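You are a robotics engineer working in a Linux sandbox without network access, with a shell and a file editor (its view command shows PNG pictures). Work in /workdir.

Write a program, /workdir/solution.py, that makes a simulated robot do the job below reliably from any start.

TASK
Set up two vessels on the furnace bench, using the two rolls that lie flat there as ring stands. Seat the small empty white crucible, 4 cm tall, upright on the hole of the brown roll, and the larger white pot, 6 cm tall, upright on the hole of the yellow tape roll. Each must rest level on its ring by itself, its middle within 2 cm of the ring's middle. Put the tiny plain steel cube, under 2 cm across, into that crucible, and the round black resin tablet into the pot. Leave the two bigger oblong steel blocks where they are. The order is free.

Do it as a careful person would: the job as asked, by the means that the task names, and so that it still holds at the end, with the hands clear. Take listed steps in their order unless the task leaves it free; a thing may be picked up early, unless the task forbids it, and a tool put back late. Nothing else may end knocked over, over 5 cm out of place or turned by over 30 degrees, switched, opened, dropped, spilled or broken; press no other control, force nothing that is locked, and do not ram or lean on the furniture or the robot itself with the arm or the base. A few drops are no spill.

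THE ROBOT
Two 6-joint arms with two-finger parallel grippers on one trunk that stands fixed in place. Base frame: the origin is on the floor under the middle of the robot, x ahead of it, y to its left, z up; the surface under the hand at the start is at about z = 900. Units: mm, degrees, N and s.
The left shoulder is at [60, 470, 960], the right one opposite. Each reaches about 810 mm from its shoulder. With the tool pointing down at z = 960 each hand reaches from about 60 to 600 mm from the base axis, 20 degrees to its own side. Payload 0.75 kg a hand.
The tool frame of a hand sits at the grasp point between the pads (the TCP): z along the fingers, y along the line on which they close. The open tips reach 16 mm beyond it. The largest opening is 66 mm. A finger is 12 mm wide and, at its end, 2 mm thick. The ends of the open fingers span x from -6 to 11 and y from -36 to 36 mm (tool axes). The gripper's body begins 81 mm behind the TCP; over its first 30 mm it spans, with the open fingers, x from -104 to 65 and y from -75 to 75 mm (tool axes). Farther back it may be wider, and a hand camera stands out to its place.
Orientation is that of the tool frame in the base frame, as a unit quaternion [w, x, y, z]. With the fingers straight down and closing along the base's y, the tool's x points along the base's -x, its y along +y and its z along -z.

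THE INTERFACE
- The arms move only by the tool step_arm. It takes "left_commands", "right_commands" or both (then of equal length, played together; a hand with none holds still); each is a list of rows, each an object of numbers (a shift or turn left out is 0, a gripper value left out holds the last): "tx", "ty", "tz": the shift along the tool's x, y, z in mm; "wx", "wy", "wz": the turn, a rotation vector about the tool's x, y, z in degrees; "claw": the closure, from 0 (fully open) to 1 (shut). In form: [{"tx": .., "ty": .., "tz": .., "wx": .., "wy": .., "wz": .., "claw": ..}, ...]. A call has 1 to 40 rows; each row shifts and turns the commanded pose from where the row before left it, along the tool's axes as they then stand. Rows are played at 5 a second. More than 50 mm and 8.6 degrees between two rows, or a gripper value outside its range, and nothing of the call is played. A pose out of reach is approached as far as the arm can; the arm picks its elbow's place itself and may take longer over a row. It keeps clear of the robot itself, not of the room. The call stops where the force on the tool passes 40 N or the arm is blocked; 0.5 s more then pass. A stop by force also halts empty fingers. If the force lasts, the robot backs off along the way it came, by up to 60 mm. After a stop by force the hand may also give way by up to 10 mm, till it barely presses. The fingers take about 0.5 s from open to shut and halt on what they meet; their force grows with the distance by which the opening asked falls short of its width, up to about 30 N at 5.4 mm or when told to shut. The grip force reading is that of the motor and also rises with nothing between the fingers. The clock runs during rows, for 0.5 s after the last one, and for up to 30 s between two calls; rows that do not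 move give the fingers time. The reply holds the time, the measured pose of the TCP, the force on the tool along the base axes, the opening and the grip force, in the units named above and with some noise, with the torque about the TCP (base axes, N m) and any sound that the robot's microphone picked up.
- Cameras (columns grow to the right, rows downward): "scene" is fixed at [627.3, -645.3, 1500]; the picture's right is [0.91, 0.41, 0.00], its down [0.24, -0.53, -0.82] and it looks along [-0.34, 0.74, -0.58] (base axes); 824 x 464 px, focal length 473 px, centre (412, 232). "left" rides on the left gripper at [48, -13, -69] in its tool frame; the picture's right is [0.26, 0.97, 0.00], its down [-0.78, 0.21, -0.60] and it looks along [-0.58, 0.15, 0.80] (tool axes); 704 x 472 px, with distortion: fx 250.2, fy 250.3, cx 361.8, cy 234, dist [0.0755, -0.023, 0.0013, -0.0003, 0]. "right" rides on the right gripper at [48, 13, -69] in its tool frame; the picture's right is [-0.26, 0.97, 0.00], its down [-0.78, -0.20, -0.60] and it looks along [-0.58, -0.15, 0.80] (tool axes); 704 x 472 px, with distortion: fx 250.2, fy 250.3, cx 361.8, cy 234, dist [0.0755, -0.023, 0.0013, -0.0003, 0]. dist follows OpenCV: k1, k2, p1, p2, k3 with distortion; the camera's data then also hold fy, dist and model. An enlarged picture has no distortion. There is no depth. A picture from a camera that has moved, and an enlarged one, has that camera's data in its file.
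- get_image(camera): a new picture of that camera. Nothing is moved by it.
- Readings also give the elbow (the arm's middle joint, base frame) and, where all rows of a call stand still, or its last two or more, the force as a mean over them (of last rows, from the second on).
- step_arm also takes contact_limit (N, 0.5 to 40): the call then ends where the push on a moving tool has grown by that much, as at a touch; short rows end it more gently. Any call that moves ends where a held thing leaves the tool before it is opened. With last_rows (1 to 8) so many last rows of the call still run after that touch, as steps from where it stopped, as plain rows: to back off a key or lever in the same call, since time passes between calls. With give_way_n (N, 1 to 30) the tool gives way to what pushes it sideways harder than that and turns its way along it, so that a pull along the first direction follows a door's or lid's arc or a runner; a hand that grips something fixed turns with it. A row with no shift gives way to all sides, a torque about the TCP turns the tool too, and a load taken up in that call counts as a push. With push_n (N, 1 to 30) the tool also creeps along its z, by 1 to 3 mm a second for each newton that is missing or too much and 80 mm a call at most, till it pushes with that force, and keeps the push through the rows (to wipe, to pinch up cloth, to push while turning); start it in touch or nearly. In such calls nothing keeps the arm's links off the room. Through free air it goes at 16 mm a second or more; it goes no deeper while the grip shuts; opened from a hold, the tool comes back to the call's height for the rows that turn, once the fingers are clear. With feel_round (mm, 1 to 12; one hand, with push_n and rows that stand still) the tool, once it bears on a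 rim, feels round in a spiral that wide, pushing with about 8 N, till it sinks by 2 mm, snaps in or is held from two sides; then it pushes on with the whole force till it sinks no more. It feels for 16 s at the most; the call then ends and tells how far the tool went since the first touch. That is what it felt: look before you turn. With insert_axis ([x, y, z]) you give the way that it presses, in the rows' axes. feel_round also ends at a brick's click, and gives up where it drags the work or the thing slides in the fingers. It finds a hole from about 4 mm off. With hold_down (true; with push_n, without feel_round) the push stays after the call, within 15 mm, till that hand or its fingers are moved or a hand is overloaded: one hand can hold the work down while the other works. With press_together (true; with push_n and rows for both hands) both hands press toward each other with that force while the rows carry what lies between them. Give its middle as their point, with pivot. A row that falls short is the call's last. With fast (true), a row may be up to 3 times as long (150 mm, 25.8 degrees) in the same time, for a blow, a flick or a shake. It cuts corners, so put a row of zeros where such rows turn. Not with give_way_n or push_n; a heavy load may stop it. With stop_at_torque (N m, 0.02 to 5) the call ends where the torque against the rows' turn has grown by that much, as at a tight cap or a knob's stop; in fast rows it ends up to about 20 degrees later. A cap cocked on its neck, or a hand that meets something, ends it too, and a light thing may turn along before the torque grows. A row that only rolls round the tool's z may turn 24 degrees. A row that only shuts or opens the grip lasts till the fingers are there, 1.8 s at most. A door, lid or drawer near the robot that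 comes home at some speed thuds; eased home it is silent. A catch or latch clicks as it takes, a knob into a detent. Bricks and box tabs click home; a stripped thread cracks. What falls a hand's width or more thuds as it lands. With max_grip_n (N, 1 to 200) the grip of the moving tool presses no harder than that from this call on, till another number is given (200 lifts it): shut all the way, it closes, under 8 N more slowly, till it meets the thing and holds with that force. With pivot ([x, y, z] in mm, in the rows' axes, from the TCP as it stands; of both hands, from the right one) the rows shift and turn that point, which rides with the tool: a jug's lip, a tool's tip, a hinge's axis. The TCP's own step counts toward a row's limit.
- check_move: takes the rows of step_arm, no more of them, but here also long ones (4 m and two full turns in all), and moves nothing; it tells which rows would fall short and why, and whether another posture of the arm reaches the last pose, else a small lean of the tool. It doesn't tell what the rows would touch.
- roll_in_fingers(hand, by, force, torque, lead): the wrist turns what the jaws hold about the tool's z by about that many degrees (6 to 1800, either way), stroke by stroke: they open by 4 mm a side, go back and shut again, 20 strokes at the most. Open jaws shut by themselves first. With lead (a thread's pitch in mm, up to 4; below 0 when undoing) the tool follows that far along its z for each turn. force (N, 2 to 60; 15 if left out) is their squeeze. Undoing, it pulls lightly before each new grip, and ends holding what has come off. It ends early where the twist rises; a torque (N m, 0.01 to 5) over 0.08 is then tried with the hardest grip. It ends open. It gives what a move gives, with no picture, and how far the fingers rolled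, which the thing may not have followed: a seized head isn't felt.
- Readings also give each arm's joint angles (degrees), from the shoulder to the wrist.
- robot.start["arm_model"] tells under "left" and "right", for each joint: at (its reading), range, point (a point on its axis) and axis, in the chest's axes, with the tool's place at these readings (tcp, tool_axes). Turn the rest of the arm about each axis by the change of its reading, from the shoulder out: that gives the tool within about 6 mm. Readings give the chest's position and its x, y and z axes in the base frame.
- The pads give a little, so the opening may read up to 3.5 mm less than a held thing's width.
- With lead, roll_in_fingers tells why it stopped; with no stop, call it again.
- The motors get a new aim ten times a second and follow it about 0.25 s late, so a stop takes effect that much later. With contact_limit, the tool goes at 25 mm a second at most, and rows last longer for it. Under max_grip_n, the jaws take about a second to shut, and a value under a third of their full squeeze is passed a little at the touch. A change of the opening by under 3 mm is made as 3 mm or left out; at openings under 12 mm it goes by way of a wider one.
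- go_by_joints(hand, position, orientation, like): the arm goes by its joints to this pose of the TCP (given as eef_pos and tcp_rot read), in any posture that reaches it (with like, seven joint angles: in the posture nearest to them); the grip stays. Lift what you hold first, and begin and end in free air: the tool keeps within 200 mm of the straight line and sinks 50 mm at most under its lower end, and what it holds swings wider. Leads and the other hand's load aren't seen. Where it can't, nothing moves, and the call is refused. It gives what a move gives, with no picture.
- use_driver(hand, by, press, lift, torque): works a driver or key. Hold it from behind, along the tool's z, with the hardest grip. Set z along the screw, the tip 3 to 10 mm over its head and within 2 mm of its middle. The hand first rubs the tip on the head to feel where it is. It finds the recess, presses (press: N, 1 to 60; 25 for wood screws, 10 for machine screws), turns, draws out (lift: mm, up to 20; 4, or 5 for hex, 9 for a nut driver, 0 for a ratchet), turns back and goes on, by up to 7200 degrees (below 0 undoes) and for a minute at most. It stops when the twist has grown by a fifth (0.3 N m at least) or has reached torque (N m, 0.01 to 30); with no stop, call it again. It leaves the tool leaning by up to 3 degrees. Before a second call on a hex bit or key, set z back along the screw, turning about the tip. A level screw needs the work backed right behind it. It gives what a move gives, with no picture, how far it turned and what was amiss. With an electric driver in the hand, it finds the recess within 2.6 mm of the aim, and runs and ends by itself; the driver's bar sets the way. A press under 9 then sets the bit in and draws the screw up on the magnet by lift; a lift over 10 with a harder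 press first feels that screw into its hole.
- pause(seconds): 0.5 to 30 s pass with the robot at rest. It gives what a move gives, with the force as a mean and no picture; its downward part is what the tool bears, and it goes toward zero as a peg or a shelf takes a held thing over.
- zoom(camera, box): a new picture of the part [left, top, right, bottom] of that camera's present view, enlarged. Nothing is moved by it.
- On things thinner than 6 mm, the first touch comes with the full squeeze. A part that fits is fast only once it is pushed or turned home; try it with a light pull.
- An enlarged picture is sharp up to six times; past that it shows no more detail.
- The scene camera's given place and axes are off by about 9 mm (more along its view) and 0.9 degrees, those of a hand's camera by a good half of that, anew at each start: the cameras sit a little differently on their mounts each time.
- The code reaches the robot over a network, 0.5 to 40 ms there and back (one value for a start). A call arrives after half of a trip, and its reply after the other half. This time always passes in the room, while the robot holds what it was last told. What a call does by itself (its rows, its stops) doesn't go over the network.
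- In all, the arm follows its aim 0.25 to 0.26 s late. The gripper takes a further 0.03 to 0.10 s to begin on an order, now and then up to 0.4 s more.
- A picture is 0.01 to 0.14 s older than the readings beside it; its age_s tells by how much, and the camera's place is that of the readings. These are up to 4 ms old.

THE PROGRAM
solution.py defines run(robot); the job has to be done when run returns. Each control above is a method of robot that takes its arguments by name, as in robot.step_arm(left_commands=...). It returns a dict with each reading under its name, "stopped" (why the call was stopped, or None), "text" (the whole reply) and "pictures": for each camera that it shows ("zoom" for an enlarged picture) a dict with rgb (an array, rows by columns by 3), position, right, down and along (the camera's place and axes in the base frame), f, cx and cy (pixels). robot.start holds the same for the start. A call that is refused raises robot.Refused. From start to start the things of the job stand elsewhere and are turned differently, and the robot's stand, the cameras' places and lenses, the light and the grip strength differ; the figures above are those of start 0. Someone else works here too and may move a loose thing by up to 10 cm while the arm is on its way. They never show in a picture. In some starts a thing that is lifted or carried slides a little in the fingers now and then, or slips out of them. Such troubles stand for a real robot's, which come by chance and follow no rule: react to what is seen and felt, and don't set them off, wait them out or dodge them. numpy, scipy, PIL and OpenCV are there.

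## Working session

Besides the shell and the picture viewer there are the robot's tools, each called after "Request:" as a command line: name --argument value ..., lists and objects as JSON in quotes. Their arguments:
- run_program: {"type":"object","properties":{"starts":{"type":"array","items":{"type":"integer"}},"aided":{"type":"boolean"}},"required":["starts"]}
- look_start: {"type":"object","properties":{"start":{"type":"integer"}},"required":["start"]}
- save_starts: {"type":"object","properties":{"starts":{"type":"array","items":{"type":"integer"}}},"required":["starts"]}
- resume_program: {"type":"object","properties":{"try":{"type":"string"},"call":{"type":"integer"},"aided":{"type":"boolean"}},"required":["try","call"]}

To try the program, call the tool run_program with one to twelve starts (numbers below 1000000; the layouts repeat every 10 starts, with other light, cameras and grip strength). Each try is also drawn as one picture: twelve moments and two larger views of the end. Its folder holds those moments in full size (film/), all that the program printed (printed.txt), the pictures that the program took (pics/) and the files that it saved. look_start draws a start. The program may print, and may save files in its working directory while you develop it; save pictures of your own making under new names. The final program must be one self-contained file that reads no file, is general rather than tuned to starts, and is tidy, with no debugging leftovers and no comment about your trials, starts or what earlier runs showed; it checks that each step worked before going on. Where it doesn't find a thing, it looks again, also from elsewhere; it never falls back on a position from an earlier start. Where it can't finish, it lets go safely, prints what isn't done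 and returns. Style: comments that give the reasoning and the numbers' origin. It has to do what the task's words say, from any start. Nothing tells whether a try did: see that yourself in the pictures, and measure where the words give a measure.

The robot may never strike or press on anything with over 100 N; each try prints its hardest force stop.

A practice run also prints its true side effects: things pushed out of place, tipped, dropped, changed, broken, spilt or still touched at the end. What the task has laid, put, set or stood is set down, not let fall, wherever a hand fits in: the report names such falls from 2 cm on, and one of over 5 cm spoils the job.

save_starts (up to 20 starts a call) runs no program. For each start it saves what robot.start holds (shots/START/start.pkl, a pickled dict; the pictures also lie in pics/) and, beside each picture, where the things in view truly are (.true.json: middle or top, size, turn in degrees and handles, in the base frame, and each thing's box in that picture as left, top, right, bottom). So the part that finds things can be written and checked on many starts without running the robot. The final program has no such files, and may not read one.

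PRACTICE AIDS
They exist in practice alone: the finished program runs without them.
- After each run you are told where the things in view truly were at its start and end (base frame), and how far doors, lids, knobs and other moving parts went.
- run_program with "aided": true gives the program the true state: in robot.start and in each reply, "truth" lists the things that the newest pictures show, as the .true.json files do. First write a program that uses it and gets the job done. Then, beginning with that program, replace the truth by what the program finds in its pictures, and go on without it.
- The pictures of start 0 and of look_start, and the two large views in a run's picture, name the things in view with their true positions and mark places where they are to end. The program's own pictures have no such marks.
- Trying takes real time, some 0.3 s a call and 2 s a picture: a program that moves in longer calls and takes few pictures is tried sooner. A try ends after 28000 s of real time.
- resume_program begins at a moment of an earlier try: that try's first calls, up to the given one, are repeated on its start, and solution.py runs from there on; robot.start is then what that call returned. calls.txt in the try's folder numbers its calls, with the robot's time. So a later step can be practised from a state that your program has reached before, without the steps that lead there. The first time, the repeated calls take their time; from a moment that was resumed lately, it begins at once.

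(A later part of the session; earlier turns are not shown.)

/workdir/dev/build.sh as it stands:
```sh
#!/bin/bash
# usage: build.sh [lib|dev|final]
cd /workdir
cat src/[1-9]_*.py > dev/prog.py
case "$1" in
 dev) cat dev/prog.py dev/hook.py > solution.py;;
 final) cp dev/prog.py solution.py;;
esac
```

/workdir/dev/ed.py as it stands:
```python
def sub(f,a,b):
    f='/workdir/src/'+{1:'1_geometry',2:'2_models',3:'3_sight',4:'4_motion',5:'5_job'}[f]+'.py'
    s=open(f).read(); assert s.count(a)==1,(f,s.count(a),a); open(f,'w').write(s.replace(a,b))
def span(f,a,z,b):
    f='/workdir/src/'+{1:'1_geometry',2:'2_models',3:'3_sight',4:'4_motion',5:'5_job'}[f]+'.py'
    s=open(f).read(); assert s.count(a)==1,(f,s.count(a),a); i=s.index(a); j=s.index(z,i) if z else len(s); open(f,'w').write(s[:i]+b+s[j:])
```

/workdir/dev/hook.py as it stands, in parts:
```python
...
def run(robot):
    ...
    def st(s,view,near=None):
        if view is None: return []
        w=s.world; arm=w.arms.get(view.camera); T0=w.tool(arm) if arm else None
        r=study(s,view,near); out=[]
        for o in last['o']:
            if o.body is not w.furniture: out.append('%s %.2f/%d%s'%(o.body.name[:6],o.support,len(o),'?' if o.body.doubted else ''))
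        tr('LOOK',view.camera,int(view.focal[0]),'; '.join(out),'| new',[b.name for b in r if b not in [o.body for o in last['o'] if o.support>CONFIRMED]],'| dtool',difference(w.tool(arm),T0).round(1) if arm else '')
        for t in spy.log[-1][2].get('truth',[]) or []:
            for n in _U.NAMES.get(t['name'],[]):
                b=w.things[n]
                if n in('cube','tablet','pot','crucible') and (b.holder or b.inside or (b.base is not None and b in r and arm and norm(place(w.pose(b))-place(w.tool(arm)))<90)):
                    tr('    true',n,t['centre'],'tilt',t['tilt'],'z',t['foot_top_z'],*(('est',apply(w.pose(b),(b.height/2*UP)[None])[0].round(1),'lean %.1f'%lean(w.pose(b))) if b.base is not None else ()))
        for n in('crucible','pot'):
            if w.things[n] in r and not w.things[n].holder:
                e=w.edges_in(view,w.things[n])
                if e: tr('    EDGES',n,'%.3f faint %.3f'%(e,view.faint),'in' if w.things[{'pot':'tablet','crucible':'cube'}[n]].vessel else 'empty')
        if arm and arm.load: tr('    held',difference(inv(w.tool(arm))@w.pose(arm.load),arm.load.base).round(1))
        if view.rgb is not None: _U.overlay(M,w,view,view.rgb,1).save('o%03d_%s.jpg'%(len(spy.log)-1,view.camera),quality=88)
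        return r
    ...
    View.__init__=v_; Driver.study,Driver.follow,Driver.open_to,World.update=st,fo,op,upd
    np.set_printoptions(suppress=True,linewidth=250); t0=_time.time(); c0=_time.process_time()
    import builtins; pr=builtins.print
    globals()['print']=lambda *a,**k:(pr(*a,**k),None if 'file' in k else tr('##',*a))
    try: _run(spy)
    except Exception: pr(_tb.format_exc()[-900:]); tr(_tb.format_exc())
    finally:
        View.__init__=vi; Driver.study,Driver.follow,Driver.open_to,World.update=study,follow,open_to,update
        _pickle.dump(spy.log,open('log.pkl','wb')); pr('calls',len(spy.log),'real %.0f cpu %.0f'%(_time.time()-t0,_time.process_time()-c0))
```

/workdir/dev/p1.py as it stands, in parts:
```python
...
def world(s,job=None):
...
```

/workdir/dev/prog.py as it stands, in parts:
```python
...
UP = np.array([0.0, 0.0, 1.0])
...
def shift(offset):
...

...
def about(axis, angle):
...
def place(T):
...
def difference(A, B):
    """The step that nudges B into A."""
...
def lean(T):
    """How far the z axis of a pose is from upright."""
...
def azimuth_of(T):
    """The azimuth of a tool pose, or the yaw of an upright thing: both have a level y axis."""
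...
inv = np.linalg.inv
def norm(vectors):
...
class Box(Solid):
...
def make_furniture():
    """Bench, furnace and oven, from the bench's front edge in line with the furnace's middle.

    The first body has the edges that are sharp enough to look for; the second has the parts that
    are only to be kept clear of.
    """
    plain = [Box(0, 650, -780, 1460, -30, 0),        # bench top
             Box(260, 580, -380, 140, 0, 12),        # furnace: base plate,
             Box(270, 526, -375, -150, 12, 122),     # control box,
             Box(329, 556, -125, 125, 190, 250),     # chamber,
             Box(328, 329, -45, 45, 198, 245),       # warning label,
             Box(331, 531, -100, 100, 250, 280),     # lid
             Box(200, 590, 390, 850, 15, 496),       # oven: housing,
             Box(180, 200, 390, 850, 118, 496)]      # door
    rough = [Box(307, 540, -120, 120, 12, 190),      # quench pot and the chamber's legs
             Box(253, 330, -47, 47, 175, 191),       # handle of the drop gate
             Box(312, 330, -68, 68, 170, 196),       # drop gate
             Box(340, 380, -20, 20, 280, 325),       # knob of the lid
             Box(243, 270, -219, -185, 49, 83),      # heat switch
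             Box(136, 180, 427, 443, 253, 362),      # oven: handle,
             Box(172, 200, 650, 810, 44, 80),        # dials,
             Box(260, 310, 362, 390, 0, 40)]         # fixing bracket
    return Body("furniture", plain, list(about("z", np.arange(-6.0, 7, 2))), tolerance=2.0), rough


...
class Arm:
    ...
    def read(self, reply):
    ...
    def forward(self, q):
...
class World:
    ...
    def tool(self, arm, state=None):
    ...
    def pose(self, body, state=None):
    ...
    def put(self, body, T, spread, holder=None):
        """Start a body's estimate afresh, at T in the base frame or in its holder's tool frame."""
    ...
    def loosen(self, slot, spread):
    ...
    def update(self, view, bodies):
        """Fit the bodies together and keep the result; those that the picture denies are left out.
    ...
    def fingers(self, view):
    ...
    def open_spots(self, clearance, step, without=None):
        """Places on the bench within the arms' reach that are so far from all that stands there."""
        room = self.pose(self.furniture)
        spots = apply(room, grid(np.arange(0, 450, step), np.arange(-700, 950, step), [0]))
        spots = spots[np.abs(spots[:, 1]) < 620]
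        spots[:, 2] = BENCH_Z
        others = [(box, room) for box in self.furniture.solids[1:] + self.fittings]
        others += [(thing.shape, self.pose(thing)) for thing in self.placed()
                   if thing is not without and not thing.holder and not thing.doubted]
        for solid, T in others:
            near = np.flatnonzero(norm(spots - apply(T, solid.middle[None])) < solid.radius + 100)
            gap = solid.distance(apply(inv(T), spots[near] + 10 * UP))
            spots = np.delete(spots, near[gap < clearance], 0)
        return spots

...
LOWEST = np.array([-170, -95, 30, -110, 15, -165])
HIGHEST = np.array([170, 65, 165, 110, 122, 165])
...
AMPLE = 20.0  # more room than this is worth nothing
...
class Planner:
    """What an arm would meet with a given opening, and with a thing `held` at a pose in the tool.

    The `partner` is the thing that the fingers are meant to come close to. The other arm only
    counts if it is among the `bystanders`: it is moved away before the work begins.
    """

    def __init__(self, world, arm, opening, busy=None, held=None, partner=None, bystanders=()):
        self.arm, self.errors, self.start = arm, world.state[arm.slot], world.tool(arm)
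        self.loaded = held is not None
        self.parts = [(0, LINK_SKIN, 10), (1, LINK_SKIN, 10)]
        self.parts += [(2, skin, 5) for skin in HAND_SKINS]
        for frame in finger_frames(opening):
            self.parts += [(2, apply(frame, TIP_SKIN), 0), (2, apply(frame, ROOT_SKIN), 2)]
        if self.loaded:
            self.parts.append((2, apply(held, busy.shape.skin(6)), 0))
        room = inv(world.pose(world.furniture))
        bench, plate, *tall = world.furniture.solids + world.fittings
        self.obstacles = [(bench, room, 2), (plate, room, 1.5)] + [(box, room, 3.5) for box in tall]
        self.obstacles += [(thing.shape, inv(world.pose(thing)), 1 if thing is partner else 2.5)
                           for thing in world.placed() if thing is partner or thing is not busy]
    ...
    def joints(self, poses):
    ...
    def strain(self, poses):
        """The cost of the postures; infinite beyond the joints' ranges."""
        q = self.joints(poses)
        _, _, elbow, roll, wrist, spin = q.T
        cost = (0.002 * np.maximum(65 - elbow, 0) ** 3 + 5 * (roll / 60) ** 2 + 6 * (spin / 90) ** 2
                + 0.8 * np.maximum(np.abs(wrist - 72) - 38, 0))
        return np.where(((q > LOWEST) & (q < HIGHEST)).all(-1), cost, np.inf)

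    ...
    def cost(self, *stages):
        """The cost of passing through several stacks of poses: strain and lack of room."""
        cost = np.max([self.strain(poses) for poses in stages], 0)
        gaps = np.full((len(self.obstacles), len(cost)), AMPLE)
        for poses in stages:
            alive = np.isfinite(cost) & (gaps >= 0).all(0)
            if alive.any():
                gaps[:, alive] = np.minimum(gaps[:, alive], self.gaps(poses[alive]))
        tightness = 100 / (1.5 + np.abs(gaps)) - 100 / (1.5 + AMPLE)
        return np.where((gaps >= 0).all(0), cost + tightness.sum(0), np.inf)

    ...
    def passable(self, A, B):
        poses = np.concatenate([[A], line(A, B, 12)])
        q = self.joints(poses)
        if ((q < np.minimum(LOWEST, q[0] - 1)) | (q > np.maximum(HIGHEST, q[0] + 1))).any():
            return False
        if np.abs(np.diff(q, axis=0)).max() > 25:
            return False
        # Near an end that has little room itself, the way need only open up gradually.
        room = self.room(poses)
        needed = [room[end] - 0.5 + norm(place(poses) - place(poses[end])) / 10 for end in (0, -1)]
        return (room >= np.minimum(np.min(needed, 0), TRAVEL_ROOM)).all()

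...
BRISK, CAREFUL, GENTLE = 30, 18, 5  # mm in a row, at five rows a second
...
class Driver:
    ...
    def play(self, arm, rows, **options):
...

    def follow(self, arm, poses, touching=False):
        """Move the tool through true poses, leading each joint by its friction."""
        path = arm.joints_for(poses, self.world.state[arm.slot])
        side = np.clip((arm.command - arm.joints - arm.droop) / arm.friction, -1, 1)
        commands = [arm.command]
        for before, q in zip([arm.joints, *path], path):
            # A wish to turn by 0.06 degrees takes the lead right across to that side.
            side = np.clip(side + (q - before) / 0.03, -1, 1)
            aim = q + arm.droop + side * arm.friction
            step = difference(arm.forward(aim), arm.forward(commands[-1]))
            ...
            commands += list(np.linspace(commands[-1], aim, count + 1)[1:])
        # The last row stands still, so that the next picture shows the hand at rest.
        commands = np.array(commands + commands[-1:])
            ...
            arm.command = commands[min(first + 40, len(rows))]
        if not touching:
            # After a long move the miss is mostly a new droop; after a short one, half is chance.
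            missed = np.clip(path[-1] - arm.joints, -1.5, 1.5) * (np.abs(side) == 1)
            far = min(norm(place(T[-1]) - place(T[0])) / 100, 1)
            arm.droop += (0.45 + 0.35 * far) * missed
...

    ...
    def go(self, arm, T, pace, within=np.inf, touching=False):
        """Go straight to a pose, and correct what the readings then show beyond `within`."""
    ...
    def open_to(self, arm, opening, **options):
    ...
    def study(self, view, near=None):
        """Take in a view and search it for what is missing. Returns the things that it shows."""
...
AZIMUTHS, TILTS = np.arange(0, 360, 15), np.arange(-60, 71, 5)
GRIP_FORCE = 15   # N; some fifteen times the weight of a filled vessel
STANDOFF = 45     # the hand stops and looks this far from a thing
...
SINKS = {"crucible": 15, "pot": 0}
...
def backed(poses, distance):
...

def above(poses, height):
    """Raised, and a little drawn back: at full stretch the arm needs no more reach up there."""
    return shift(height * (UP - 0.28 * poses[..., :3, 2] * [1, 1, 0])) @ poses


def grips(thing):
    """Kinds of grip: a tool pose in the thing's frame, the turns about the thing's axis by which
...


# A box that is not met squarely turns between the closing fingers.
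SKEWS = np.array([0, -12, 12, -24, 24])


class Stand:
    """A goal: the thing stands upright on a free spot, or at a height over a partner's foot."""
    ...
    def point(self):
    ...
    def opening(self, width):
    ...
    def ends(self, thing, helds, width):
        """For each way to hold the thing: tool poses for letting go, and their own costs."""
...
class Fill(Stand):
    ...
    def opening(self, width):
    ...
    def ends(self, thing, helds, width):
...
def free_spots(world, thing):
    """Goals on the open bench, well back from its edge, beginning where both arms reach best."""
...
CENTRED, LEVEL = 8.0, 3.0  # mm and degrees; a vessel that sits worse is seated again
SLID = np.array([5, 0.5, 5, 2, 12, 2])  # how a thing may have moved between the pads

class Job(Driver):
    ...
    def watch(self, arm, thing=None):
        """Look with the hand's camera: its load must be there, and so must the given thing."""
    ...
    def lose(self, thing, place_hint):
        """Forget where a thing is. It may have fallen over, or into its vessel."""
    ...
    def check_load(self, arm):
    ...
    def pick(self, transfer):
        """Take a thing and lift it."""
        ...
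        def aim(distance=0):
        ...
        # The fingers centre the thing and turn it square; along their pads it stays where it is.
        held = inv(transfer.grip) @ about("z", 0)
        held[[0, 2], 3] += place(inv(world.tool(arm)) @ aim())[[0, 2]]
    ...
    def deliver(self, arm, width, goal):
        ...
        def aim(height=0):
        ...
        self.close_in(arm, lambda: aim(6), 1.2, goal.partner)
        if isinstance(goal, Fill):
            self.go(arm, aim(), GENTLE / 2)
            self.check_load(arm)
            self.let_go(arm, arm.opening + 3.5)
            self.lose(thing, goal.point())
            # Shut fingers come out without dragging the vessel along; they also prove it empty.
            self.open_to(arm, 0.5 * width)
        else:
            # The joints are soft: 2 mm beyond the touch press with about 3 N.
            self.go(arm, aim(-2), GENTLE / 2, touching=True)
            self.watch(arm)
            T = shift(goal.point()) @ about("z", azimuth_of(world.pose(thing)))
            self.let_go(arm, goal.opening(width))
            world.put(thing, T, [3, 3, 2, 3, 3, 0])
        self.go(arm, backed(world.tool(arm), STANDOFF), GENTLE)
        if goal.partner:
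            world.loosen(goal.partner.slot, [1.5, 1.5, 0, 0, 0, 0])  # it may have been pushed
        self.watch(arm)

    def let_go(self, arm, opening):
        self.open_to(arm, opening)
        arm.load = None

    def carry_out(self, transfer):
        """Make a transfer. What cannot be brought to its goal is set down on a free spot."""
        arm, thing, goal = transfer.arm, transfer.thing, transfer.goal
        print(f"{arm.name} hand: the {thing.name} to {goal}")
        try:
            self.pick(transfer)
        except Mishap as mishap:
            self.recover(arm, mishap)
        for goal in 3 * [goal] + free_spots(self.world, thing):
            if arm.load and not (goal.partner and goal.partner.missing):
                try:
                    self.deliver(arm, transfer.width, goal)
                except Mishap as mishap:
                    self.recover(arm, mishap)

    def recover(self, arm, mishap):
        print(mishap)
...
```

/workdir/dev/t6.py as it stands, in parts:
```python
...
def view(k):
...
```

```bash
cd /workdir/dev; cp -r ../src ../src_bak2; python3 - <<'EOF'
from ed import *
# keep-out beyond the oven, search area
sub(2,"""             Box(260, 310, 362, 390, 0, 40)]         # fixing bracket""",
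"""             Box(260, 310, 362, 390, 0, 40),         # fixing bracket
             Box(120, 650, 850, 1460, 0, 500)]       # whatever stands beyond the oven""")
sub(3,"np.arange(-700, 950, step), [0]))\n        spots = spots[np.abs(spots[:, 1]) < 620]\n","np.arange(-450, 800, step), [0]))\n")
sub(3,'"""Places on the bench within the arms\' reach that are so far from all that stands there."""','"""Places before the furnace and the oven that are so far from all that stands there."""')
# send / relax
span(4,"        # The last row stands still, so that","        if not touching:","""        self.send(arm, commands[1:])
""")
sub(4,"far = min(norm(place(T[-1]) - place(T[0])) / 100, 1)","far = min(norm(place(arm.forward(commands[-1]) - arm.forward(commands[0]))) / 100, 1)")
sub(4,"    def follow(self, arm, poses, touching=False):",'''    def send(self, arm, commands):
        """Play joint commands. A last row stands still, so that the next picture is taken at rest."""
        commands = np.array([arm.command, *commands, commands[-1]])
        T = arm.forward(commands)
        steps = difference(inv(T[:-1]) @ T[1:], np.eye(4))
        rows = [dict(zip(("tx", "ty", "tz", "wx", "wy", "wz"), step)) for step in steps.tolist()]
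        for first in range(0, len(rows), 40):
            self.play(arm, rows[first:first + 40])
            arm.command = commands[min(first + 40, len(rows))]

    def relax(self, arm):
        """Stop pressing: friction alone keeps the joints where they are."""
        self.send(arm, np.linspace(arm.command, arm.joints + arm.droop, 3)[1:])

    def follow(self, arm, poses, touching=False):''')
# slack
sub(4,"""    counts if it is among the `bystanders`: it is moved away before the work begins.
    \"\"\"

    def __init__(self, world, arm, opening, busy=None, held=None, partner=None, bystanders=()):
        self.arm, self.errors, self.start = arm, world.state[arm.slot], world.tool(arm)
        self.loaded = held is not None
""","""    counts if it is among the `bystanders`: it is moved away before the work begins.
    \"\"\"

    def __init__(self, world, arm, opening, busy=None, held=None, partner=None, bystanders=()):
        self.arm, self.errors, self.start = arm, world.state[arm.slot], world.tool(arm)
        self.loaded = held is not None
        # A thing never sits in the hand quite as planned, so the reserves may then be drawn on.
        self.slack = 1.0 if arm.load else 0.0
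""")
sub(4,"        return np.where(((q > LOWEST) & (q < HIGHEST)).all(-1), cost, np.inf)",
"""        excess = np.maximum(LOWEST - q, q - HIGHEST).max(-1)
        return np.where(excess < 3 * self.slack, cost + 30 * np.maximum(excess, 0), np.inf)""")
sub(4,"""            alive = np.isfinite(cost) & (gaps >= 0).all(0)""","""            alive = np.isfinite(cost) & (gaps >= -self.slack).all(0)""")
sub(4,"""        tightness = 100 / (1.5 + np.abs(gaps)) - 100 / (1.5 + AMPLE)
        return np.where((gaps >= 0).all(0), cost + tightness.sum(0), np.inf)""",
"""        tightness = 100 / (1.5 + np.maximum(gaps, -1)) - 100 / (1.5 + AMPLE)
        return np.where((gaps >= -self.slack).all(0), cost + tightness.sum(0), np.inf)""")
sub(4,"""        if ((q < np.minimum(LOWEST, q[0] - 1)) | (q > np.maximum(HIGHEST, q[0] + 1))).any():""",
"""        ends = q[[0, -1]]
        if ((q < np.minimum(LOWEST, ends.min(0) - 1))
                | (q > np.maximum(HIGHEST, ends.max(0) + 1))).any():""")
# above
span(5,"def above(poses, height):","def grips(thing):",'''def above(poses, height):
    """Raised, and from 10 mm on drawn back: at full stretch the arm needs no more reach up there."""
    return shift(height * UP - 0.4 * max(height - 10, 0) * poses[..., :3, 2] * [1, 1, 0]) @ poses


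''')
sub(5,"""# A box that is not met squarely turns between the closing fingers.
SKEWS = np.array([0, -12, 12, -24, 24])


""","")
sub(5,"GRIP_FORCE = 15 ","SKEWS = np.array([0, -12, 12, -24, 24])  # a box that is met askew turns between the fingers\nGRIP_FORCE = 15 ")
sub(5,'inv(transfer.grip) @ about("z", 0)','inv(transfer.grip)')
span(5,"        if isinstance(goal, Fill):\n            self.go(arm, aim(), GENTLE / 2)","    def let_go(self",'''        if isinstance(goal, Fill):
            self.go(arm, aim(), GENTLE / 2)
            self.check_load(arm)
            self.let_go(arm, arm.opening + 3.5)
            self.lose(thing, goal.point())
            thing.inside = True
            # Shut fingers come out without dragging the vessel along; they also prove it empty.
            self.open_to(arm, 0.5 * width)
        else:
            self.press_home(arm, aim, goal.partner)
            T = shift(goal.point()) @ about("z", azimuth_of(world.pose(thing)))
            self.let_go(arm, goal.opening(width))
            world.put(thing, T, [3, 3, 2, 3, 3, 0])
        self.go(arm, backed(world.tool(arm), STANDOFF), GENTLE)
        self.may_have_moved(goal.partner)
        self.watch(arm)

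    def may_have_moved(self, partner):
        if partner:
            self.world.loosen(partner.slot, [1.5, 1.5, 0, 0, 0, 0])

    def press_home(self, arm, aim, roll):
        """Set a load down firmly, and level.

        A crucible that is let go 1 mm above its seat pivots on one side of the hole and ends
        3 degrees askew. Pressed down, it draws the roll under its middle instead.
        """
        for attempt in range(3):
            if attempt:
                self.go(arm, aim(4), GENTLE / 2)
            self.go(arm, aim(-PRESS), GENTLE / 2, touching=True)
            self.relax(arm)
            self.may_have_moved(roll)
            self.world.loosen(arm.load.slot, SLID / 4)
            self.watch(arm)
            if not SINKS.get(arm.load.name) or not roll or lean(self.world.pose(arm.load)) < 2:
                break

''')
sub(5,"SLID = np.array","PRESS = 9.0  # mm beyond the touch; the soft joints make some 5 N of that\nSLID = np.array")
# origin as fallback
sub(5,"""        try:
            self.pick(transfer)
        except Mishap as mishap:
            self.recover(arm, mishap)
        for goal in 3 * [goal] + free_spots(self.world, thing):
""","""        origin = Stand(self.world, spot=place(self.world.pose(thing)))
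        try:
            self.pick(transfer)
        except Mishap as mishap:
            self.recover(arm, mishap)
        for goal in 3 * [goal] + [origin] + free_spots(self.world, thing):
""")
EOF
python3 - <<'EOF'
s=open('/workdir/dev/util.py').read()
if 'def snapshot' not in s:
    s+='''
def snapshot(w):
    an=lambda a:a.name if a else None
    return dict(state=w.state.copy(),cov=w.covariance.astype(np.float32),furn=w.furniture.base,
      arms={n:dict(joints=a.joints.copy(),opening=a.opening,command=a.command.copy(),friction=a.friction.copy(),droop=a.droop.copy(),load=an(a.load),gripped=a.gripped,mount=a.mount) for n,a in w.arms.items()},
      things={n:dict(base=b.base,holder=an(b.holder),doubted=b.doubted,last_seen=b.last_seen,vessel=an(b.vessel),inside=b.inside,variant=[i for i,v in enumerate(b.variants) if v is b.solids][0],rests=len(b.rests)) for n,b in w.things.items()})
def restore(w,s):
    w.state=s['state'].copy(); w.covariance=s['cov'].astype(float); w.furniture.base=s['furn']
    for n,d in s['arms'].items():
        a=w.arms[n]; vars(a).update({k:(v.copy() if hasattr(v,'copy') else v) for k,v in d.items()}); a.load=w.things.get(d['load'])
    for n,d in s['things'].items():
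        b=w.things[n]; b.base=d['base']; b.holder=w.arms.get(d['holder']); b.doubted=d['doubted']; b.last_seen=d['last_seen']; b.vessel=w.things.get(d['vessel']); b.inside=d['inside']; b.solids=b.variants[d['variant']]
def load_run(name):
    d=f'/workdir/runs/{name}/'; return pickle.load(open(d+'log.pkl','rb')),pickle.load(open(d+'snaps.pkl','rb'))
def picture_of(log,k,camera=None):
    ps=log[k][2]['pictures']; p=dict(ps[camera] if camera in ps else list(ps.values())[0])
    if p['rgb'].ndim<3: p['rgb']=cv2.imdecode(p['rgb'],1)
    return p
'''
    open('/workdir/dev/util.py','w').write(s)
s=open('/workdir/dev/hook.py').read()
s=s.replace("        r=study(s,view,near); out=[]\n","        pre=_U.snapshot(w); r=study(s,view,near); out=[]; snaps.append((len(spy.log)-1,view.camera,pre,_U.snapshot(w),[b.name for b in r]))\n")
s=s.replace("last={}\n","last={}; snaps=[]\n")
s=s.replace("_pickle.dump(spy.log,open('log.pkl','wb'));","_pickle.dump(spy.log,open('log.pkl','wb')); _pickle.dump(snaps,open('snaps.pkl','wb'));")
s=s.replace("if n in('cube','tablet','pot','crucible') and (b.holder or b.inside or (b.base","if n in('cube','tablet','pot','crucible') and (b.holder or (b.base")
open('/workdir/dev/hook.py','w').write(s)
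EOF
./build.sh dev; python3 -c "import prog"; df -h /workdir | tail -1; du -sh /workdir/runs
```

```text
/dev/vda        252G  2.3G   79G   3% /
703M	/workdir/runs
```

Request:
run_program --starts '[0,1,2,3,4,5,6,8,9]' --aided true

```text
start 0: the program ran to its end; ended at 186 s after 134 calls; force stops 0; side effects: none; picture: runs/013_start0/film.png
truly, at the start (base frame, mm): crucible middle [427.0, -158.0, 920.0], turned 56.0 degrees; emery cloth roll middle [548.0, 8.0, 920.0], turned 18.0 degrees; dosing pot middle [382.0, 197.0, 930.0], turned 55.0 degrees; tape roll middle [305.0, 89.0, 925.0], turned -178.0 degrees; steel section middle [456.0, -287.0, 907.0], turned -49.0 degrees; resin tablet middle [419.0, -68.0, 911.0], turned -46.0 degrees; steel test block middle [340.0, -159.0, 908.0], turned -100.0 degrees; steel test block middle [340.0, -9.0, 908.0], turned -80.0 degrees; curing oven door middle [439.0, 383.0, 1207.0], turned to 0.0 degrees (shut 0.0, open 110.0); glued stud pair middle [320.0, 400.0, 938.0], turned 90.0 degrees; quench furnace drop gate middle [638.0, -220.0, 1083.0], slid to 0.0 (shut 0.0, open 122.0); quench pot middle [635.0, -220.0, 968.0], turned 90.0 degrees; quench furnace lid middle [681.0, -220.0, 1166.0], turned to -0.0 degrees (shut 0.0, open 100.0)
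truly, at the end (base frame, mm): crucible middle [548.0, 9.0, 945.0], turned 11.0 degrees; emery cloth roll middle [548.0, 9.0, 920.0], turned 18.0 degrees; dosing pot middle [305.0, 88.0, 980.0], turned -7.0 degrees; tape roll middle [305.0, 88.0, 925.0], turned -178.0 degrees; resin tablet middle [381.0, -40.0, 918.0], turned -82.0 degrees; glued stud pair middle [330.0, 500.0, 938.0], turned 90.0 degrees; glued stud pair middle [320.0, 400.0, 938.0], turned 90.0 degrees; curing oven door middle [439.0, 383.0, 1207.0], turned to 0.0 degrees (shut 0.0, open 110.0); quench furnace heat switch middle [505.0, -422.0, 966.0], turned to 0.0 degrees (shut 0.0, open 90.0); steel test block middle [340.0, -159.0, 908.0], turned -100.0 degrees
truly, parts that move: curing oven door turns from 0 (shut) to 110 (open) degrees: 0 at the start, 0 to 0 on the way, 0 at the end; quench furnace drop gate slides from 0 (shut) to 122 (open) mm: 0 at the start, 0 to 0 on the way, 0 at the end; quench furnace lid turns from 0 (shut) to 100 (open) degrees: -0 at the start, -0 to -0 on the way, -0 at the end; curing oven power switch turns from 0 (shut) to 90 (open) degrees: 0 at the start, 0 to 0 on the way, 0 at the end; quench furnace heat switch turns from 0 (shut) to 90 (open) degrees: 0 at the start, 0 to 0 on the way, 0 at the end; curing oven heat dial turns from 0 (shut) to 180 (open) degrees: 0 at the start, 0 to 0 on the way, 0 at the end
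right hand: the cube to the crucible
from near by, the cube lies otherwise than was thought
right hand: the cube to the crucible
the right arm stopped: stopped in row 9 (right hand): the held thing left the tool; the commanded pose is now the measured one
the cube has slipped out of the fingers
right hand: the cube to the crucible
right hand: the crucible to the brown roll
left hand: the pot to the yellow roll
left hand: the tablet to the pot
the left arm stopped: stopped in row 8 (left hand): the held thing left the tool; the commanded pose is now the measured one
the tablet has slipped out of the fingers
Both vessels are seated and filled.
calls 135 real 381 cpu 41

start 1: the program ran to its end; ended at 118 s after 63 calls; force stops 0; side effects: none; picture: runs/013_start1/film.png
truly, at the start (base frame, mm): crucible middle [277.0, -429.0, 920.0], turned -3.0 degrees; emery cloth roll middle [448.0, -209.0, 920.0], turned -65.0 degrees; dosing pot middle [323.0, 202.0, 930.0], turned -91.0 degrees; tape roll middle [397.0, 13.0, 925.0], turned 161.0 degrees; steel section middle [499.0, -374.0, 907.0], turned 83.0 degrees; resin tablet middle [274.0, -86.0, 911.0], turned 164.0 degrees; curing oven door middle [439.0, 383.0, 1207.0], turned to 0.0 degrees (shut 0.0, open 110.0); glued stud pair middle [330.0, 500.0, 938.0], turned 90.0 degrees; glued stud pair middle [320.0, 400.0, 938.0], turned 90.0 degrees; curing oven heat dial middle [435.0, 451.0, 962.0], turned to -0.0 degrees (shut 0.0, open 180.0); curing oven power switch middle [435.0, 569.0, 962.0], turned to -0.0 degrees (shut 0.0, open 90.0); steel test block middle [340.0, -240.0, 908.0], turned -100.0 degrees; quench furnace heat switch middle [505.0, -422.0, 966.0], turned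 to -0.0 degrees (shut 0.0, open 90.0); steel test block middle [340.0, -90.0, 908.0], turned -80.0 degrees; quench furnace drop gate middle [638.0, -220.0, 1083.0], slid to 0.0 (shut 0.0, open 122.0); quench furnace lid middle [681.0, -220.0, 1166.0], turned to -0.0 degrees (shut 0.0, open 100.0)
truly, at the end (base frame, mm): crucible middle [277.0, -429.0, 920.0], turned -3.0 degrees; emery cloth roll middle [448.0, -209.0, 920.0], turned -65.0 degrees; dosing pot middle [400.0, 11.0, 980.0], turned -90.0 degrees; tape roll middle [398.0, 12.0, 925.0], turned 161.0 degrees; steel section middle [499.0, -374.0, 907.0], turned 83.0 degrees; resin tablet middle [397.0, 14.0, 965.0], turned 180.0 degrees; glued stud pair middle [330.0, 500.0, 938.0], turned 90.0 degrees; glued stud pair middle [320.0, 400.0, 938.0], turned 90.0 degrees; curing oven door middle [439.0, 383.0, 1207.0], turned to 0.0 degrees (shut 0.0, open 110.0); quench furnace heat switch middle [505.0, -422.0, 966.0], turned to -0.0 degrees (shut 0.0, open 90.0); steel test block middle [340.0, -240.0, 908.0], turned -100.0 degrees
truly, parts that move: curing oven door turns from 0 (shut) to 110 (open) degrees: 0 at the start, 0 to 0 on the way, 0 at the end; curing oven heat dial turns from 0 (shut) to 180 (open) degrees: -0 at the start, -0 to -0 on the way, -0 at the end; curing oven power switch turns from 0 (shut) to 90 (open) degrees: -0 at the start, -0 to -0 on the way, -0 at the end; quench furnace heat switch turns from 0 (shut) to 90 (open) degrees: -0 at the start, -0 to -0 on the way, -0 at the end; quench furnace drop gate slides from 0 (shut) to 122 (open) mm: 0 at the start, 0 to 0 on the way, 0 at the end; quench furnace lid turns from 0 (shut) to 100 (open) degrees: -0 at the start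, -0 to -0 on the way, -0 at the end
left hand: the tablet to the pot
left hand: the pot to the yellow roll
Not done: the cube was not seen in the crucible; the crucible does not sit level on the brown roll
calls 64 real 254 cpu 54

start 2: the program ran to its end; ended at 185 s after 141 calls; force stops 0; side effects: none; picture: runs/013_start2/film.png
truly, at the start (base frame, mm): crucible middle [571.0, -327.0, 920.0], turned -76.0 degrees; emery cloth roll middle [542.0, -131.0, 920.0], turned 179.0 degrees; dosing pot middle [459.0, 187.0, 930.0], turned -82.0 degrees; tape roll middle [481.0, 56.0, 925.0], turned -160.0 degrees; steel section middle [498.0, -340.0, 907.0], turned 90.0 degrees; resin tablet middle [397.0, -132.0, 911.0], turned -61.0 degrees; glued stud pair middle [430.0, 450.0, 938.0], turned 90.0 degrees; steel test block middle [440.0, -194.0, 908.0], turned -100.0 degrees; glued stud pair middle [420.0, 350.0, 938.0], turned 90.0 degrees; curing oven door middle [539.0, 333.0, 1207.0], turned to 0.0 degrees (shut 0.0, open 110.0); curing oven power switch middle [535.0, 519.0, 962.0], turned to -0.0 degrees (shut 0.0, open 90.0); steel test block middle [440.0, -44.0, 908.0], turned -80.0 degrees; curing oven heat dial middle [535.0, 401.0, 962.0], turned to -0.0 degrees (shut 0.0, open 180.0)
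truly, at the end (base frame, mm): crucible middle [543.0, -131.0, 945.0], turned -100.0 degrees; emery cloth roll middle [543.0, -131.0, 920.0], turned 179.0 degrees; dosing pot middle [482.0, 53.0, 980.0], turned -98.0 degrees; tape roll middle [482.0, 55.0, 925.0], turned -160.0 degrees; steel section middle [543.0, -131.0, 936.0], turned 35.0 degrees; resin tablet middle [485.0, 51.0, 965.0], turned -36.0 degrees; glued stud pair middle [420.0, 350.0, 938.0], turned 90.0 degrees; curing oven door middle [539.0, 333.0, 1207.0], turned to 0.0 degrees (shut 0.0, open 110.0); steel test block middle [440.0, -194.0, 908.0], turned -100.0 degrees; quench furnace heat switch middle [605.0, -472.0, 966.0], turned to 0.0 degrees (shut 0.0, open 90.0)
truly, parts that move: curing oven door turns from 0 (shut) to 110 (open) degrees: 0 at the start, 0 to 0 on the way, 0 at the end; curing oven power switch turns from 0 (shut) to 90 (open) degrees: -0 at the start, -0 to -0 on the way, -0 at the end; curing oven heat dial turns from 0 (shut) to 180 (open) degrees: -0 at the start, -0 to -0 on the way, -0 at the end; quench furnace heat switch turns from 0 (shut) to 90 (open) degrees: 0 at the start, 0 to 0 on the way, 0 at the end; quench furnace drop gate slides from 0 (shut) to 122 (open) mm: 0 at the start, 0 to 0 on the way, 0 at the end; quench furnace lid turns from 0 (shut) to 100 (open) degrees: -0 at the start, -0 to -0 on the way, -0 at the end
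right hand: the crucible to the brown roll
right hand: the cube to the crucible
from near by, the cube lies otherwise than was thought
right hand: the cube to the crucible
from near by, the cube lies otherwise than was thought
right hand: the cube to the crucible
left hand: the tablet to the pot
left hand: the pot to the yellow roll
Both vessels are seated and filled.
calls 142 real 389 cpu 39

start 3: the program ran to its end; ended at 184 s after 135 calls; force stops 0; side effects: none; picture: runs/013_start3/film.png
truly, at the start (base frame, mm): crucible middle [429.0, -288.0, 920.0], turned 62.0 degrees; emery cloth roll middle [621.0, -3.0, 920.0], turned -109.0 degrees; dosing pot middle [424.0, 269.0, 930.0], turned 17.0 degrees; tape roll middle [484.0, 40.0, 925.0], turned 0.0 degrees; steel section middle [541.0, -267.0, 907.0], turned -10.0 degrees; resin tablet middle [415.0, -129.0, 911.0], turned -94.0 degrees; steel test block middle [390.0, -188.0, 908.0], turned -100.0 degrees; steel test block middle [390.0, -38.0, 908.0], turned -80.0 degrees; curing oven door middle [489.0, 333.0, 1207.0], turned to 0.0 degrees (shut 0.0, open 110.0); glued stud pair middle [370.0, 350.0, 938.0], turned 90.0 degrees; glued stud pair middle [380.0, 450.0, 938.0], turned 90.0 degrees
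truly, at the end (base frame, mm): crucible middle [620.0, -3.0, 944.0], turned 4.0 degrees; emery cloth roll middle [620.0, -3.0, 920.0], turned -109.0 degrees; dosing pot middle [486.0, 39.0, 980.0], turned -14.0 degrees; tape roll middle [484.0, 40.0, 925.0], turned 0.0 degrees; steel section middle [519.0, -254.0, 909.0], turned -121.0 degrees; resin tablet middle [490.0, 38.0, 965.0], turned -83.0 degrees; glued stud pair middle [380.0, 450.0, 938.0], turned 90.0 degrees; glued stud pair middle [370.0, 350.0, 938.0], turned 90.0 degrees; curing oven door middle [489.0, 333.0, 1207.0], turned to 0.0 degrees (shut 0.0, open 110.0); quench furnace heat switch middle [555.0, -472.0, 966.0], turned to 0.0 degrees (shut 0.0, open 90.0); steel test block middle [390.0, -188.0, 908.0], turned -100.0 degrees
truly, parts that move: curing oven door turns from 0 (shut) to 110 (open) degrees: 0 at the start, 0 to 0 on the way, 0 at the end; curing oven heat dial turns from 0 (shut) to 180 (open) degrees: 0 at the start, 0 to 0 on the way, 0 at the end; curing oven power switch turns from 0 (shut) to 90 (open) degrees: 0 at the start, 0 to 0 on the way, 0 at the end; quench furnace drop gate slides from 0 (shut) to 122 (open) mm: 0 at the start, 0 to 0 on the way, 0 at the end; quench furnace heat switch turns from 0 (shut) to 90 (open) degrees: 0 at the start, 0 to 0 on the way, 0 at the end; quench furnace lid turns from 0 (shut) to 100 (open) degrees: -0 at the start, -0 to -0 on the way, -0 at the end
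right hand: the cube to the crucible
the right arm stopped: stopped in row 7 (right hand): the held thing left the tool; the commanded pose is now the measured one
the cube has slipped out of the fingers
right hand: the crucible to the brown roll
left hand: the tablet to the pot
the left arm stopped: stopped in row 6 (left hand): the held thing left the tool; the commanded pose is now the measured one
the tablet has slipped out of the fingers
left hand: the tablet to the pot
left hand: the pot to the yellow roll
Both vessels are seated and filled.
calls 136 real 371 cpu 32

start 4: the program ran to its end; ended at 188 s after 133 calls; force stops 0; side effects: none; picture: runs/013_start4/film.png
truly, at the start (base frame, mm): crucible middle [367.0, -331.0, 920.0], turned 77.0 degrees; emery cloth roll middle [490.0, -144.0, 920.0], turned 77.0 degrees; dosing pot middle [411.0, 138.0, 930.0], turned -137.0 degrees; tape roll middle [500.0, -2.0, 925.0], turned -101.0 degrees; steel section middle [537.0, -311.0, 907.0], turned 143.0 degrees; resin tablet middle [364.0, -131.0, 911.0], turned -86.0 degrees; glued stud pair middle [380.0, 450.0, 938.0], turned 90.0 degrees; curing oven door middle [489.0, 333.0, 1207.0], turned to 0.0 degrees (shut 0.0, open 110.0); steel test block middle [390.0, -226.0, 908.0], turned -100.0 degrees; glued stud pair middle [370.0, 350.0, 938.0], turned 90.0 degrees; curing oven power switch middle [485.0, 519.0, 962.0], turned to 0.0 degrees (shut 0.0, open 90.0); curing oven heat dial middle [485.0, 401.0, 962.0], turned to -0.0 degrees (shut 0.0, open 180.0); steel test block middle [390.0, -76.0, 908.0], turned -80.0 degrees; quench furnace drop gate middle [688.0, -270.0, 1083.0], slid to 0.0 (shut 0.0, open 122.0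); quench furnace heat switch middle [555.0, -472.0, 966.0], turned to 0.0 degrees (shut 0.0, open 90.0); quench pot middle [685.0, -270.0, 968.0], turned 90.0 degrees
truly, at the end (base frame, mm): crucible middle [490.0, -144.0, 945.0], turned 76.0 degrees; emery cloth roll middle [490.0, -144.0, 920.0], turned 77.0 degrees; dosing pot middle [501.0, -1.0, 980.0], turned -152.0 degrees; tape roll middle [500.0, -2.0, 925.0], turned -101.0 degrees; steel section middle [491.0, -142.0, 940.0], turned 27.0 degrees; resin tablet middle [506.0, 0.0, 965.0], turned 2.0 degrees; glued stud pair middle [380.0, 450.0, 938.0], turned 90.0 degrees; glued stud pair middle [370.0, 350.0, 938.0], turned 90.0 degrees; curing oven door middle [489.0, 333.0, 1207.0], turned to 0.0 degrees (shut 0.0, open 110.0); curing oven power switch middle [485.0, 519.0, 962.0], turned to 0.0 degrees (shut 0.0, open 90.0); curing oven heat dial middle [485.0, 401.0, 962.0], turned to -0.0 degrees (shut 0.0, open 180.0); steel test block middle [390.0, -226.0, 908.0], turned -100.0 degrees; quench furnace heat switch middle [555.0, -472.0, 966.0], turned to 0.0 degrees (shut 0.0, open 90.0)
truly, parts that move: curing oven door turns from 0 (shut) to 110 (open) degrees: 0 at the start, 0 to 0 on the way, 0 at the end; curing oven power switch turns from 0 (shut) to 90 (open) degrees: 0 at the start, 0 to 0 on the way, 0 at the end; curing oven heat dial turns from 0 (shut) to 180 (open) degrees: -0 at the start, -0 to -0 on the way, -0 at the end; quench furnace drop gate slides from 0 (shut) to 122 (open) mm: 0 at the start, 0 to 0 on the way, 0 at the end; quench furnace heat switch turns from 0 (shut) to 90 (open) degrees: 0 at the start, 0 to 0 on the way, 0 at the end; quench furnace lid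 turns from 0 (shut) to 100 (open) degrees: -0 at the start, -0 to -0 on the way, -0 at the end
right hand: the cube to the crucible
from near by, the cube lies otherwise than was thought
right hand: the cube to the crucible
right hand: the crucible to the brown roll
left hand: the tablet to the pot
right hand: the pot to the yellow roll
Both vessels are seated and filled.
calls 134 real 373 cpu 32

start 5: the program ran to its end; ended at 203 s after 143 calls; force stops 0; side effects: none; picture: runs/013_start5/film.png
truly, at the start (base frame, mm): crucible middle [465.0, -211.0, 920.0], turned -30.0 degrees; emery cloth roll middle [584.0, 34.0, 920.0], turned 83.0 degrees; dosing pot middle [400.0, 307.0, 930.0], turned 91.0 degrees; tape roll middle [345.0, 143.0, 925.0], turned 83.0 degrees; steel section middle [371.0, -150.0, 907.0], turned -164.0 degrees; resin tablet middle [282.0, 10.0, 911.0], turned -15.0 degrees; steel test block middle [389.0, -100.0, 908.0], turned -100.0 degrees; steel test block middle [389.0, 50.0, 908.0], turned -80.0 degrees; curing oven door middle [439.0, 383.0, 1207.0], turned to 0.0 degrees (shut 0.0, open 110.0); glued stud pair middle [320.0, 400.0, 938.0], turned 90.0 degrees; quench furnace drop gate middle [638.0, -220.0, 1083.0], slid to 0.0 (shut 0.0, open 122.0); quench furnace lid middle [681.0, -220.0, 1166.0], turned to -0.0 degrees (shut 0.0, open 100.0); quench pot middle [635.0, -220.0, 968.0], turned 90.0 degrees; glued stud pair middle [330.0, 500.0, 938.0], turned 90.0 degrees
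truly, at the end (base frame, mm): crucible middle [585.0, 35.0, 945.0], turned 16.0 degrees; emery cloth roll middle [585.0, 35.0, 920.0], turned 83.0 degrees; dosing pot middle [346.0, 140.0, 980.0], turned 60.0 degrees; tape roll middle [346.0, 142.0, 925.0], turned 83.0 degrees; resin tablet middle [346.0, 139.0, 965.0], turned 31.0 degrees; glued stud pair middle [330.0, 500.0, 938.0], turned 90.0 degrees; glued stud pair middle [320.0, 400.0, 938.0], turned 90.0 degrees; curing oven door middle [439.0, 383.0, 1207.0], turned to 0.0 degrees (shut 0.0, open 110.0); curing oven heat dial middle [435.0, 451.0, 962.0], turned to -0.0 degrees (shut 0.0, open 180.0); quench furnace heat switch middle [505.0, -422.0, 966.0], turned to 0.0 degrees (shut 0.0, open 90.0)
truly, parts that move: curing oven door turns from 0 (shut) to 110 (open) degrees: 0 at the start, 0 to 0 on the way, 0 at the end; quench furnace drop gate slides from 0 (shut) to 122 (open) mm: 0 at the start, 0 to 0 on the way, 0 at the end; quench furnace lid turns from 0 (shut) to 100 (open) degrees: -0 at the start, -0 to -0 on the way, -0 at the end; curing oven power switch turns from 0 (shut) to 90 (open) degrees: -0 at the start, -0 to -0 on the way, -0 at the end; curing oven heat dial turns from 0 (shut) to 180 (open) degrees: -0 at the start, -0 to -0 on the way, -0 at the end; quench furnace heat switch turns from 0 (shut) to 90 (open) degrees: 0 at the start, 0 to 0 on the way, 0 at the end
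right hand: the cube to the crucible
from near by, the cube lies otherwise than was thought
right hand: the cube to the crucible
from near by, the cube lies otherwise than was thought
right hand: the cube to the crucible
the right arm stopped: stopped in row 7 (right hand): the held thing left the tool; the commanded pose is now the measured one
the cube has slipped out of the fingers
right hand: the cube to the crucible
right hand: the crucible to the brown roll
left hand: the pot to the yellow roll
left hand: the tablet to the pot
from near by, the tablet lies otherwise than was thought
left hand: the tablet to the pot
Both vessels are seated and filled.
calls 144 real 420 cpu 50

start 6: the program ran to its end; ended at 156 s after 107 calls; force stops 0; side effects: none; picture: runs/013_start6/film.png
truly, at the start (base frame, mm): crucible middle [480.0, -248.0, 920.0], turned -14.0 degrees; emery cloth roll middle [538.0, 5.0, 920.0], turned -11.0 degrees; dosing pot middle [414.0, 236.0, 930.0], turned -133.0 degrees; tape roll middle [391.0, 100.0, 925.0], turned 90.0 degrees; steel section middle [546.0, -106.0, 907.0], turned 132.0 degrees; resin tablet middle [471.0, -96.0, 911.0], turned -98.0 degrees; steel test block middle [401.0, 0.0, 908.0], turned -80.0 degrees; glued stud pair middle [420.0, 350.0, 938.0], turned 90.0 degrees; curing oven door middle [539.0, 333.0, 1207.0], turned to 0.0 degrees (shut 0.0, open 110.0); steel test block middle [401.0, -150.0, 908.0], turned -100.0 degrees; glued stud pair middle [430.0, 450.0, 938.0], turned 90.0 degrees; quench furnace heat switch middle [605.0, -472.0, 966.0], turned to 0.0 degrees (shut 0.0, open 90.0)
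truly, at the end (base frame, mm): crucible middle [539.0, 7.0, 945.0], turned 27.0 degrees; emery cloth roll middle [539.0, 7.0, 920.0], turned -11.0 degrees; dosing pot middle [393.0, 98.0, 980.0], turned -161.0 degrees; tape roll middle [392.0, 99.0, 925.0], turned 90.0 degrees; resin tablet middle [396.0, 103.0, 965.0], turned -161.0 degrees; glued stud pair middle [430.0, 450.0, 938.0], turned 90.0 degrees; glued stud pair middle [420.0, 350.0, 938.0], turned 90.0 degrees; curing oven door middle [539.0, 333.0, 1207.0], turned to 0.0 degrees (shut 0.0, open 110.0); quench furnace heat switch middle [605.0, -472.0, 966.0], turned to 0.0 degrees (shut 0.0, open 90.0); steel test block middle [401.0, -150.0, 908.0], turned -100.0 degrees
truly, parts that move: curing oven door turns from 0 (shut) to 110 (open) degrees: 0 at the start, 0 to 0 on the way, 0 at the end; quench furnace heat switch turns from 0 (shut) to 90 (open) degrees: 0 at the start, 0 to 0 on the way, 0 at the end; curing oven power switch turns from 0 (shut) to 90 (open) degrees: -0 at the start, -0 to -0 on the way, -0 at the end; quench furnace drop gate slides from 0 (shut) to 122 (open) mm: 0 at the start, 0 to 0 on the way, 0 at the end; quench furnace lid turns from 0 (shut) to 100 (open) degrees: -0 at the start, -0 to -0 on the way, -0 at the end; curing oven heat dial turns from 0 (shut) to 180 (open) degrees: 0 at the start, 0 to 0 on the way, 0 at the end
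right hand: the cube to the crucible
from near by, the cube lies otherwise than was thought
right hand: the cube to the crucible
right hand: the crucible to the brown roll
left hand: the tablet to the pot
left hand: the pot to the yellow roll
Both vessels are seated and filled.
calls 108 real 321 cpu 32

start 8: the program ran to its end; ended at 508 s after 394 calls; force stops 3, the hardest at 40 N; side effects: joint tipped; joint on the floor; joint was pushed out of place; joint was dropped, not set down; picture: runs/013_start8/film.png
truly, at the start (base frame, mm): crucible middle [503.0, -239.0, 920.0], turned -175.0 degrees; emery cloth roll middle [630.0, 40.0, 920.0], turned -8.0 degrees; dosing pot middle [497.0, 323.0, 930.0], turned -165.0 degrees; tape roll middle [456.0, 168.0, 925.0], turned 31.0 degrees; steel section middle [379.0, -139.0, 907.0], turned -143.0 degrees; resin tablet middle [399.0, 1.0, 911.0], turned 81.0 degrees; curing oven door middle [539.0, 333.0, 1207.0], turned to 0.0 degrees (shut 0.0, open 110.0); glued stud pair middle [420.0, 350.0, 938.0], turned 90.0 degrees; steel test block middle [440.0, -86.0, 908.0], turned -100.0 degrees; steel test block middle [440.0, 64.0, 908.0], turned -80.0 degrees; glued stud pair middle [430.0, 450.0, 938.0], turned 90.0 degrees; curing oven heat dial middle [535.0, 401.0, 962.0], turned to -0.0 degrees (shut 0.0, open 180.0)
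truly, at the end (base frame, mm): crucible middle [631.0, 38.0, 945.0], turned 70.0 degrees; emery cloth roll middle [631.0, 38.0, 920.0], turned -10.0 degrees; dosing pot middle [458.0, 168.0, 980.0], turned -175.0 degrees; tape roll middle [456.0, 168.0, 925.0], turned 31.0 degrees; resin tablet middle [454.0, 165.0, 972.0], turned 146.0 degrees; glued stud pair middle [430.0, 450.0, 938.0], turned 90.0 degrees; curing oven power switch middle [535.0, 519.0, 962.0], turned to -0.0 degrees (shut 0.0, open 90.0); curing oven heat dial middle [535.0, 401.0, 962.0], turned to -0.0 degrees (shut 0.0, open 180.0); curing oven door middle [539.0, 333.0, 1207.0], turned to 0.0 degrees (shut 0.0, open 110.0); quench furnace heat switch middle [605.0, -472.0, 966.0], turned to -0.0 degrees (shut 0.0, open 90.0)
truly, parts that move: curing oven door turns from 0 (shut) to 110 (open) degrees: 0 at the start, 0 to 0 on the way, 0 at the end; curing oven heat dial turns from 0 (shut) to 180 (open) degrees: -0 at the start, -0 to -0 on the way, -0 at the end; curing oven power switch turns from 0 (shut) to 90 (open) degrees: -0 at the start, -0 to -0 on the way, -0 at the end; quench furnace drop gate slides from 0 (shut) to 122 (open) mm: 0 at the start, 0 to 0 on the way, 0 at the end; quench furnace lid turns from 0 (shut) to 100 (open) degrees: -0 at the start, -0 to -0 on the way, -0 at the end; quench furnace heat switch turns from 0 (shut) to 90 (open) degrees: -0 at the start, -0 to -0 on the way, -0 at the end
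right hand: the cube to the crucible
from near by, the cube lies otherwise than was thought
right hand: the cube to the crucible
right hand: the crucible to the brown roll
the right arm stopped: stopped in row 2 (right hand): the force on the tool passed its limit at 40 N (the readings are from after the stop); the commanded pose is now the measured one
the right arm stopped: stopped in row 2 (right hand): the force on the tool passed its limit at 40 N (the readings are from after the stop); the commanded pose is now the measured one
the right arm stopped: stopped in row 2 (right hand): the force on the tool passed its limit at 40 N (the readings are from after the stop); the commanded pose is now the measured one
right hand: the crucible to the brown roll
a thing has moved
right hand: the crucible to the brown roll
right hand: the crucible to the brown roll
right hand: the crucible to the brown roll
left hand: the pot to a free spot
something is in the way to the pot
left hand: the pot to a free spot
right hand: the pot to a free spot
the pot is not where it was
right hand: the tablet to the pot
left hand: the pot to the yellow roll
Both vessels are seated and filled.
calls 395 real 1107 cpu 102

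start 9: the program ran to its end; ended at 178 s after 136 calls; force stops 0; side effects: none; picture: runs/013_start9/film.png
truly, at the start (base frame, mm): crucible middle [381.0, -507.0, 920.0], turned 26.0 degrees; emery cloth roll middle [545.0, -71.0, 920.0], turned 178.0 degrees; dosing pot middle [428.0, 173.0, 930.0], turned -57.0 degrees; tape roll middle [392.0, -21.0, 925.0], turned 60.0 degrees; steel section middle [472.0, -476.0, 907.0], turned -109.0 degrees; resin tablet middle [330.0, -304.0, 911.0], turned 168.0 degrees; glued stud pair middle [380.0, 450.0, 938.0], turned 90.0 degrees; curing oven door middle [489.0, 333.0, 1207.0], turned to 0.0 degrees (shut 0.0, open 110.0); glued stud pair middle [370.0, 350.0, 938.0], turned 90.0 degrees; steel test block middle [390.0, -279.0, 908.0], turned -100.0 degrees; curing oven power switch middle [485.0, 519.0, 962.0], turned to -0.0 degrees (shut 0.0, open 90.0); curing oven heat dial middle [485.0, 401.0, 962.0], turned to -0.0 degrees (shut 0.0, open 180.0); quench furnace heat switch middle [555.0, -472.0, 966.0], turned to 0.0 degrees (shut 0.0, open 90.0); steel test block middle [390.0, -129.0, 908.0], turned -80.0 degrees; quench furnace drop gate middle [688.0, -270.0, 1083.0], slid to 0.0 (shut 0.0, open 122.0); quench furnace lid middle [731.0, -270.0, 1166.0], turned to -0.0 degrees (shut 0.0, open 100.0)
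truly, at the end (base frame, mm): crucible middle [546.0, -70.0, 945.0], turned 55.0 degrees; emery cloth roll middle [546.0, -70.0, 920.0], turned 177.0 degrees; dosing pot middle [391.0, -25.0, 980.0], turned -100.0 degrees; tape roll middle [392.0, -21.0, 925.0], turned 61.0 degrees; steel section middle [547.0, -70.0, 938.0], turned -154.0 degrees; resin tablet middle [389.0, -30.0, 965.0], turned -163.0 degrees; glued stud pair middle [370.0, 350.0, 938.0], turned 90.0 degrees; curing oven door middle [489.0, 333.0, 1207.0], turned to 0.0 degrees (shut 0.0, open 110.0); steel test block middle [390.0, -279.0, 908.0], turned -100.0 degrees; quench furnace heat switch middle [555.0, -472.0, 966.0], turned to 0.0 degrees (shut 0.0, open 90.0); steel test block middle [390.0, -129.0, 908.0], turned -80.0 degrees
truly, parts that move: curing oven door turns from 0 (shut) to 110 (open) degrees: 0 at the start, 0 to 0 on the way, 0 at the end; curing oven power switch turns from 0 (shut) to 90 (open) degrees: -0 at the start, -0 to -0 on the way, -0 at the end; curing oven heat dial turns from 0 (shut) to 180 (open) degrees: -0 at the start, -0 to -0 on the way, -0 at the end; quench furnace heat switch turns from 0 (shut) to 90 (open) degrees: 0 at the start, 0 to 0 on the way, 0 at the end; quench furnace drop gate slides from 0 (shut) to 122 (open) mm: 0 at the start, 0 to 0 on the way, 0 at the end; quench furnace lid turns from 0 (shut) to 100 (open) degrees: -0 at the start, -0 to -0 on the way, -0 at the end
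right hand: the cube to the crucible
right hand: the crucible to the brown roll
left hand: the pot to the yellow roll
the pot is not where it was
left hand: the pot to the yellow roll
right hand: the tablet to the pot
Both vessels are seated and filled.
calls 137 real 373 cpu 35
```

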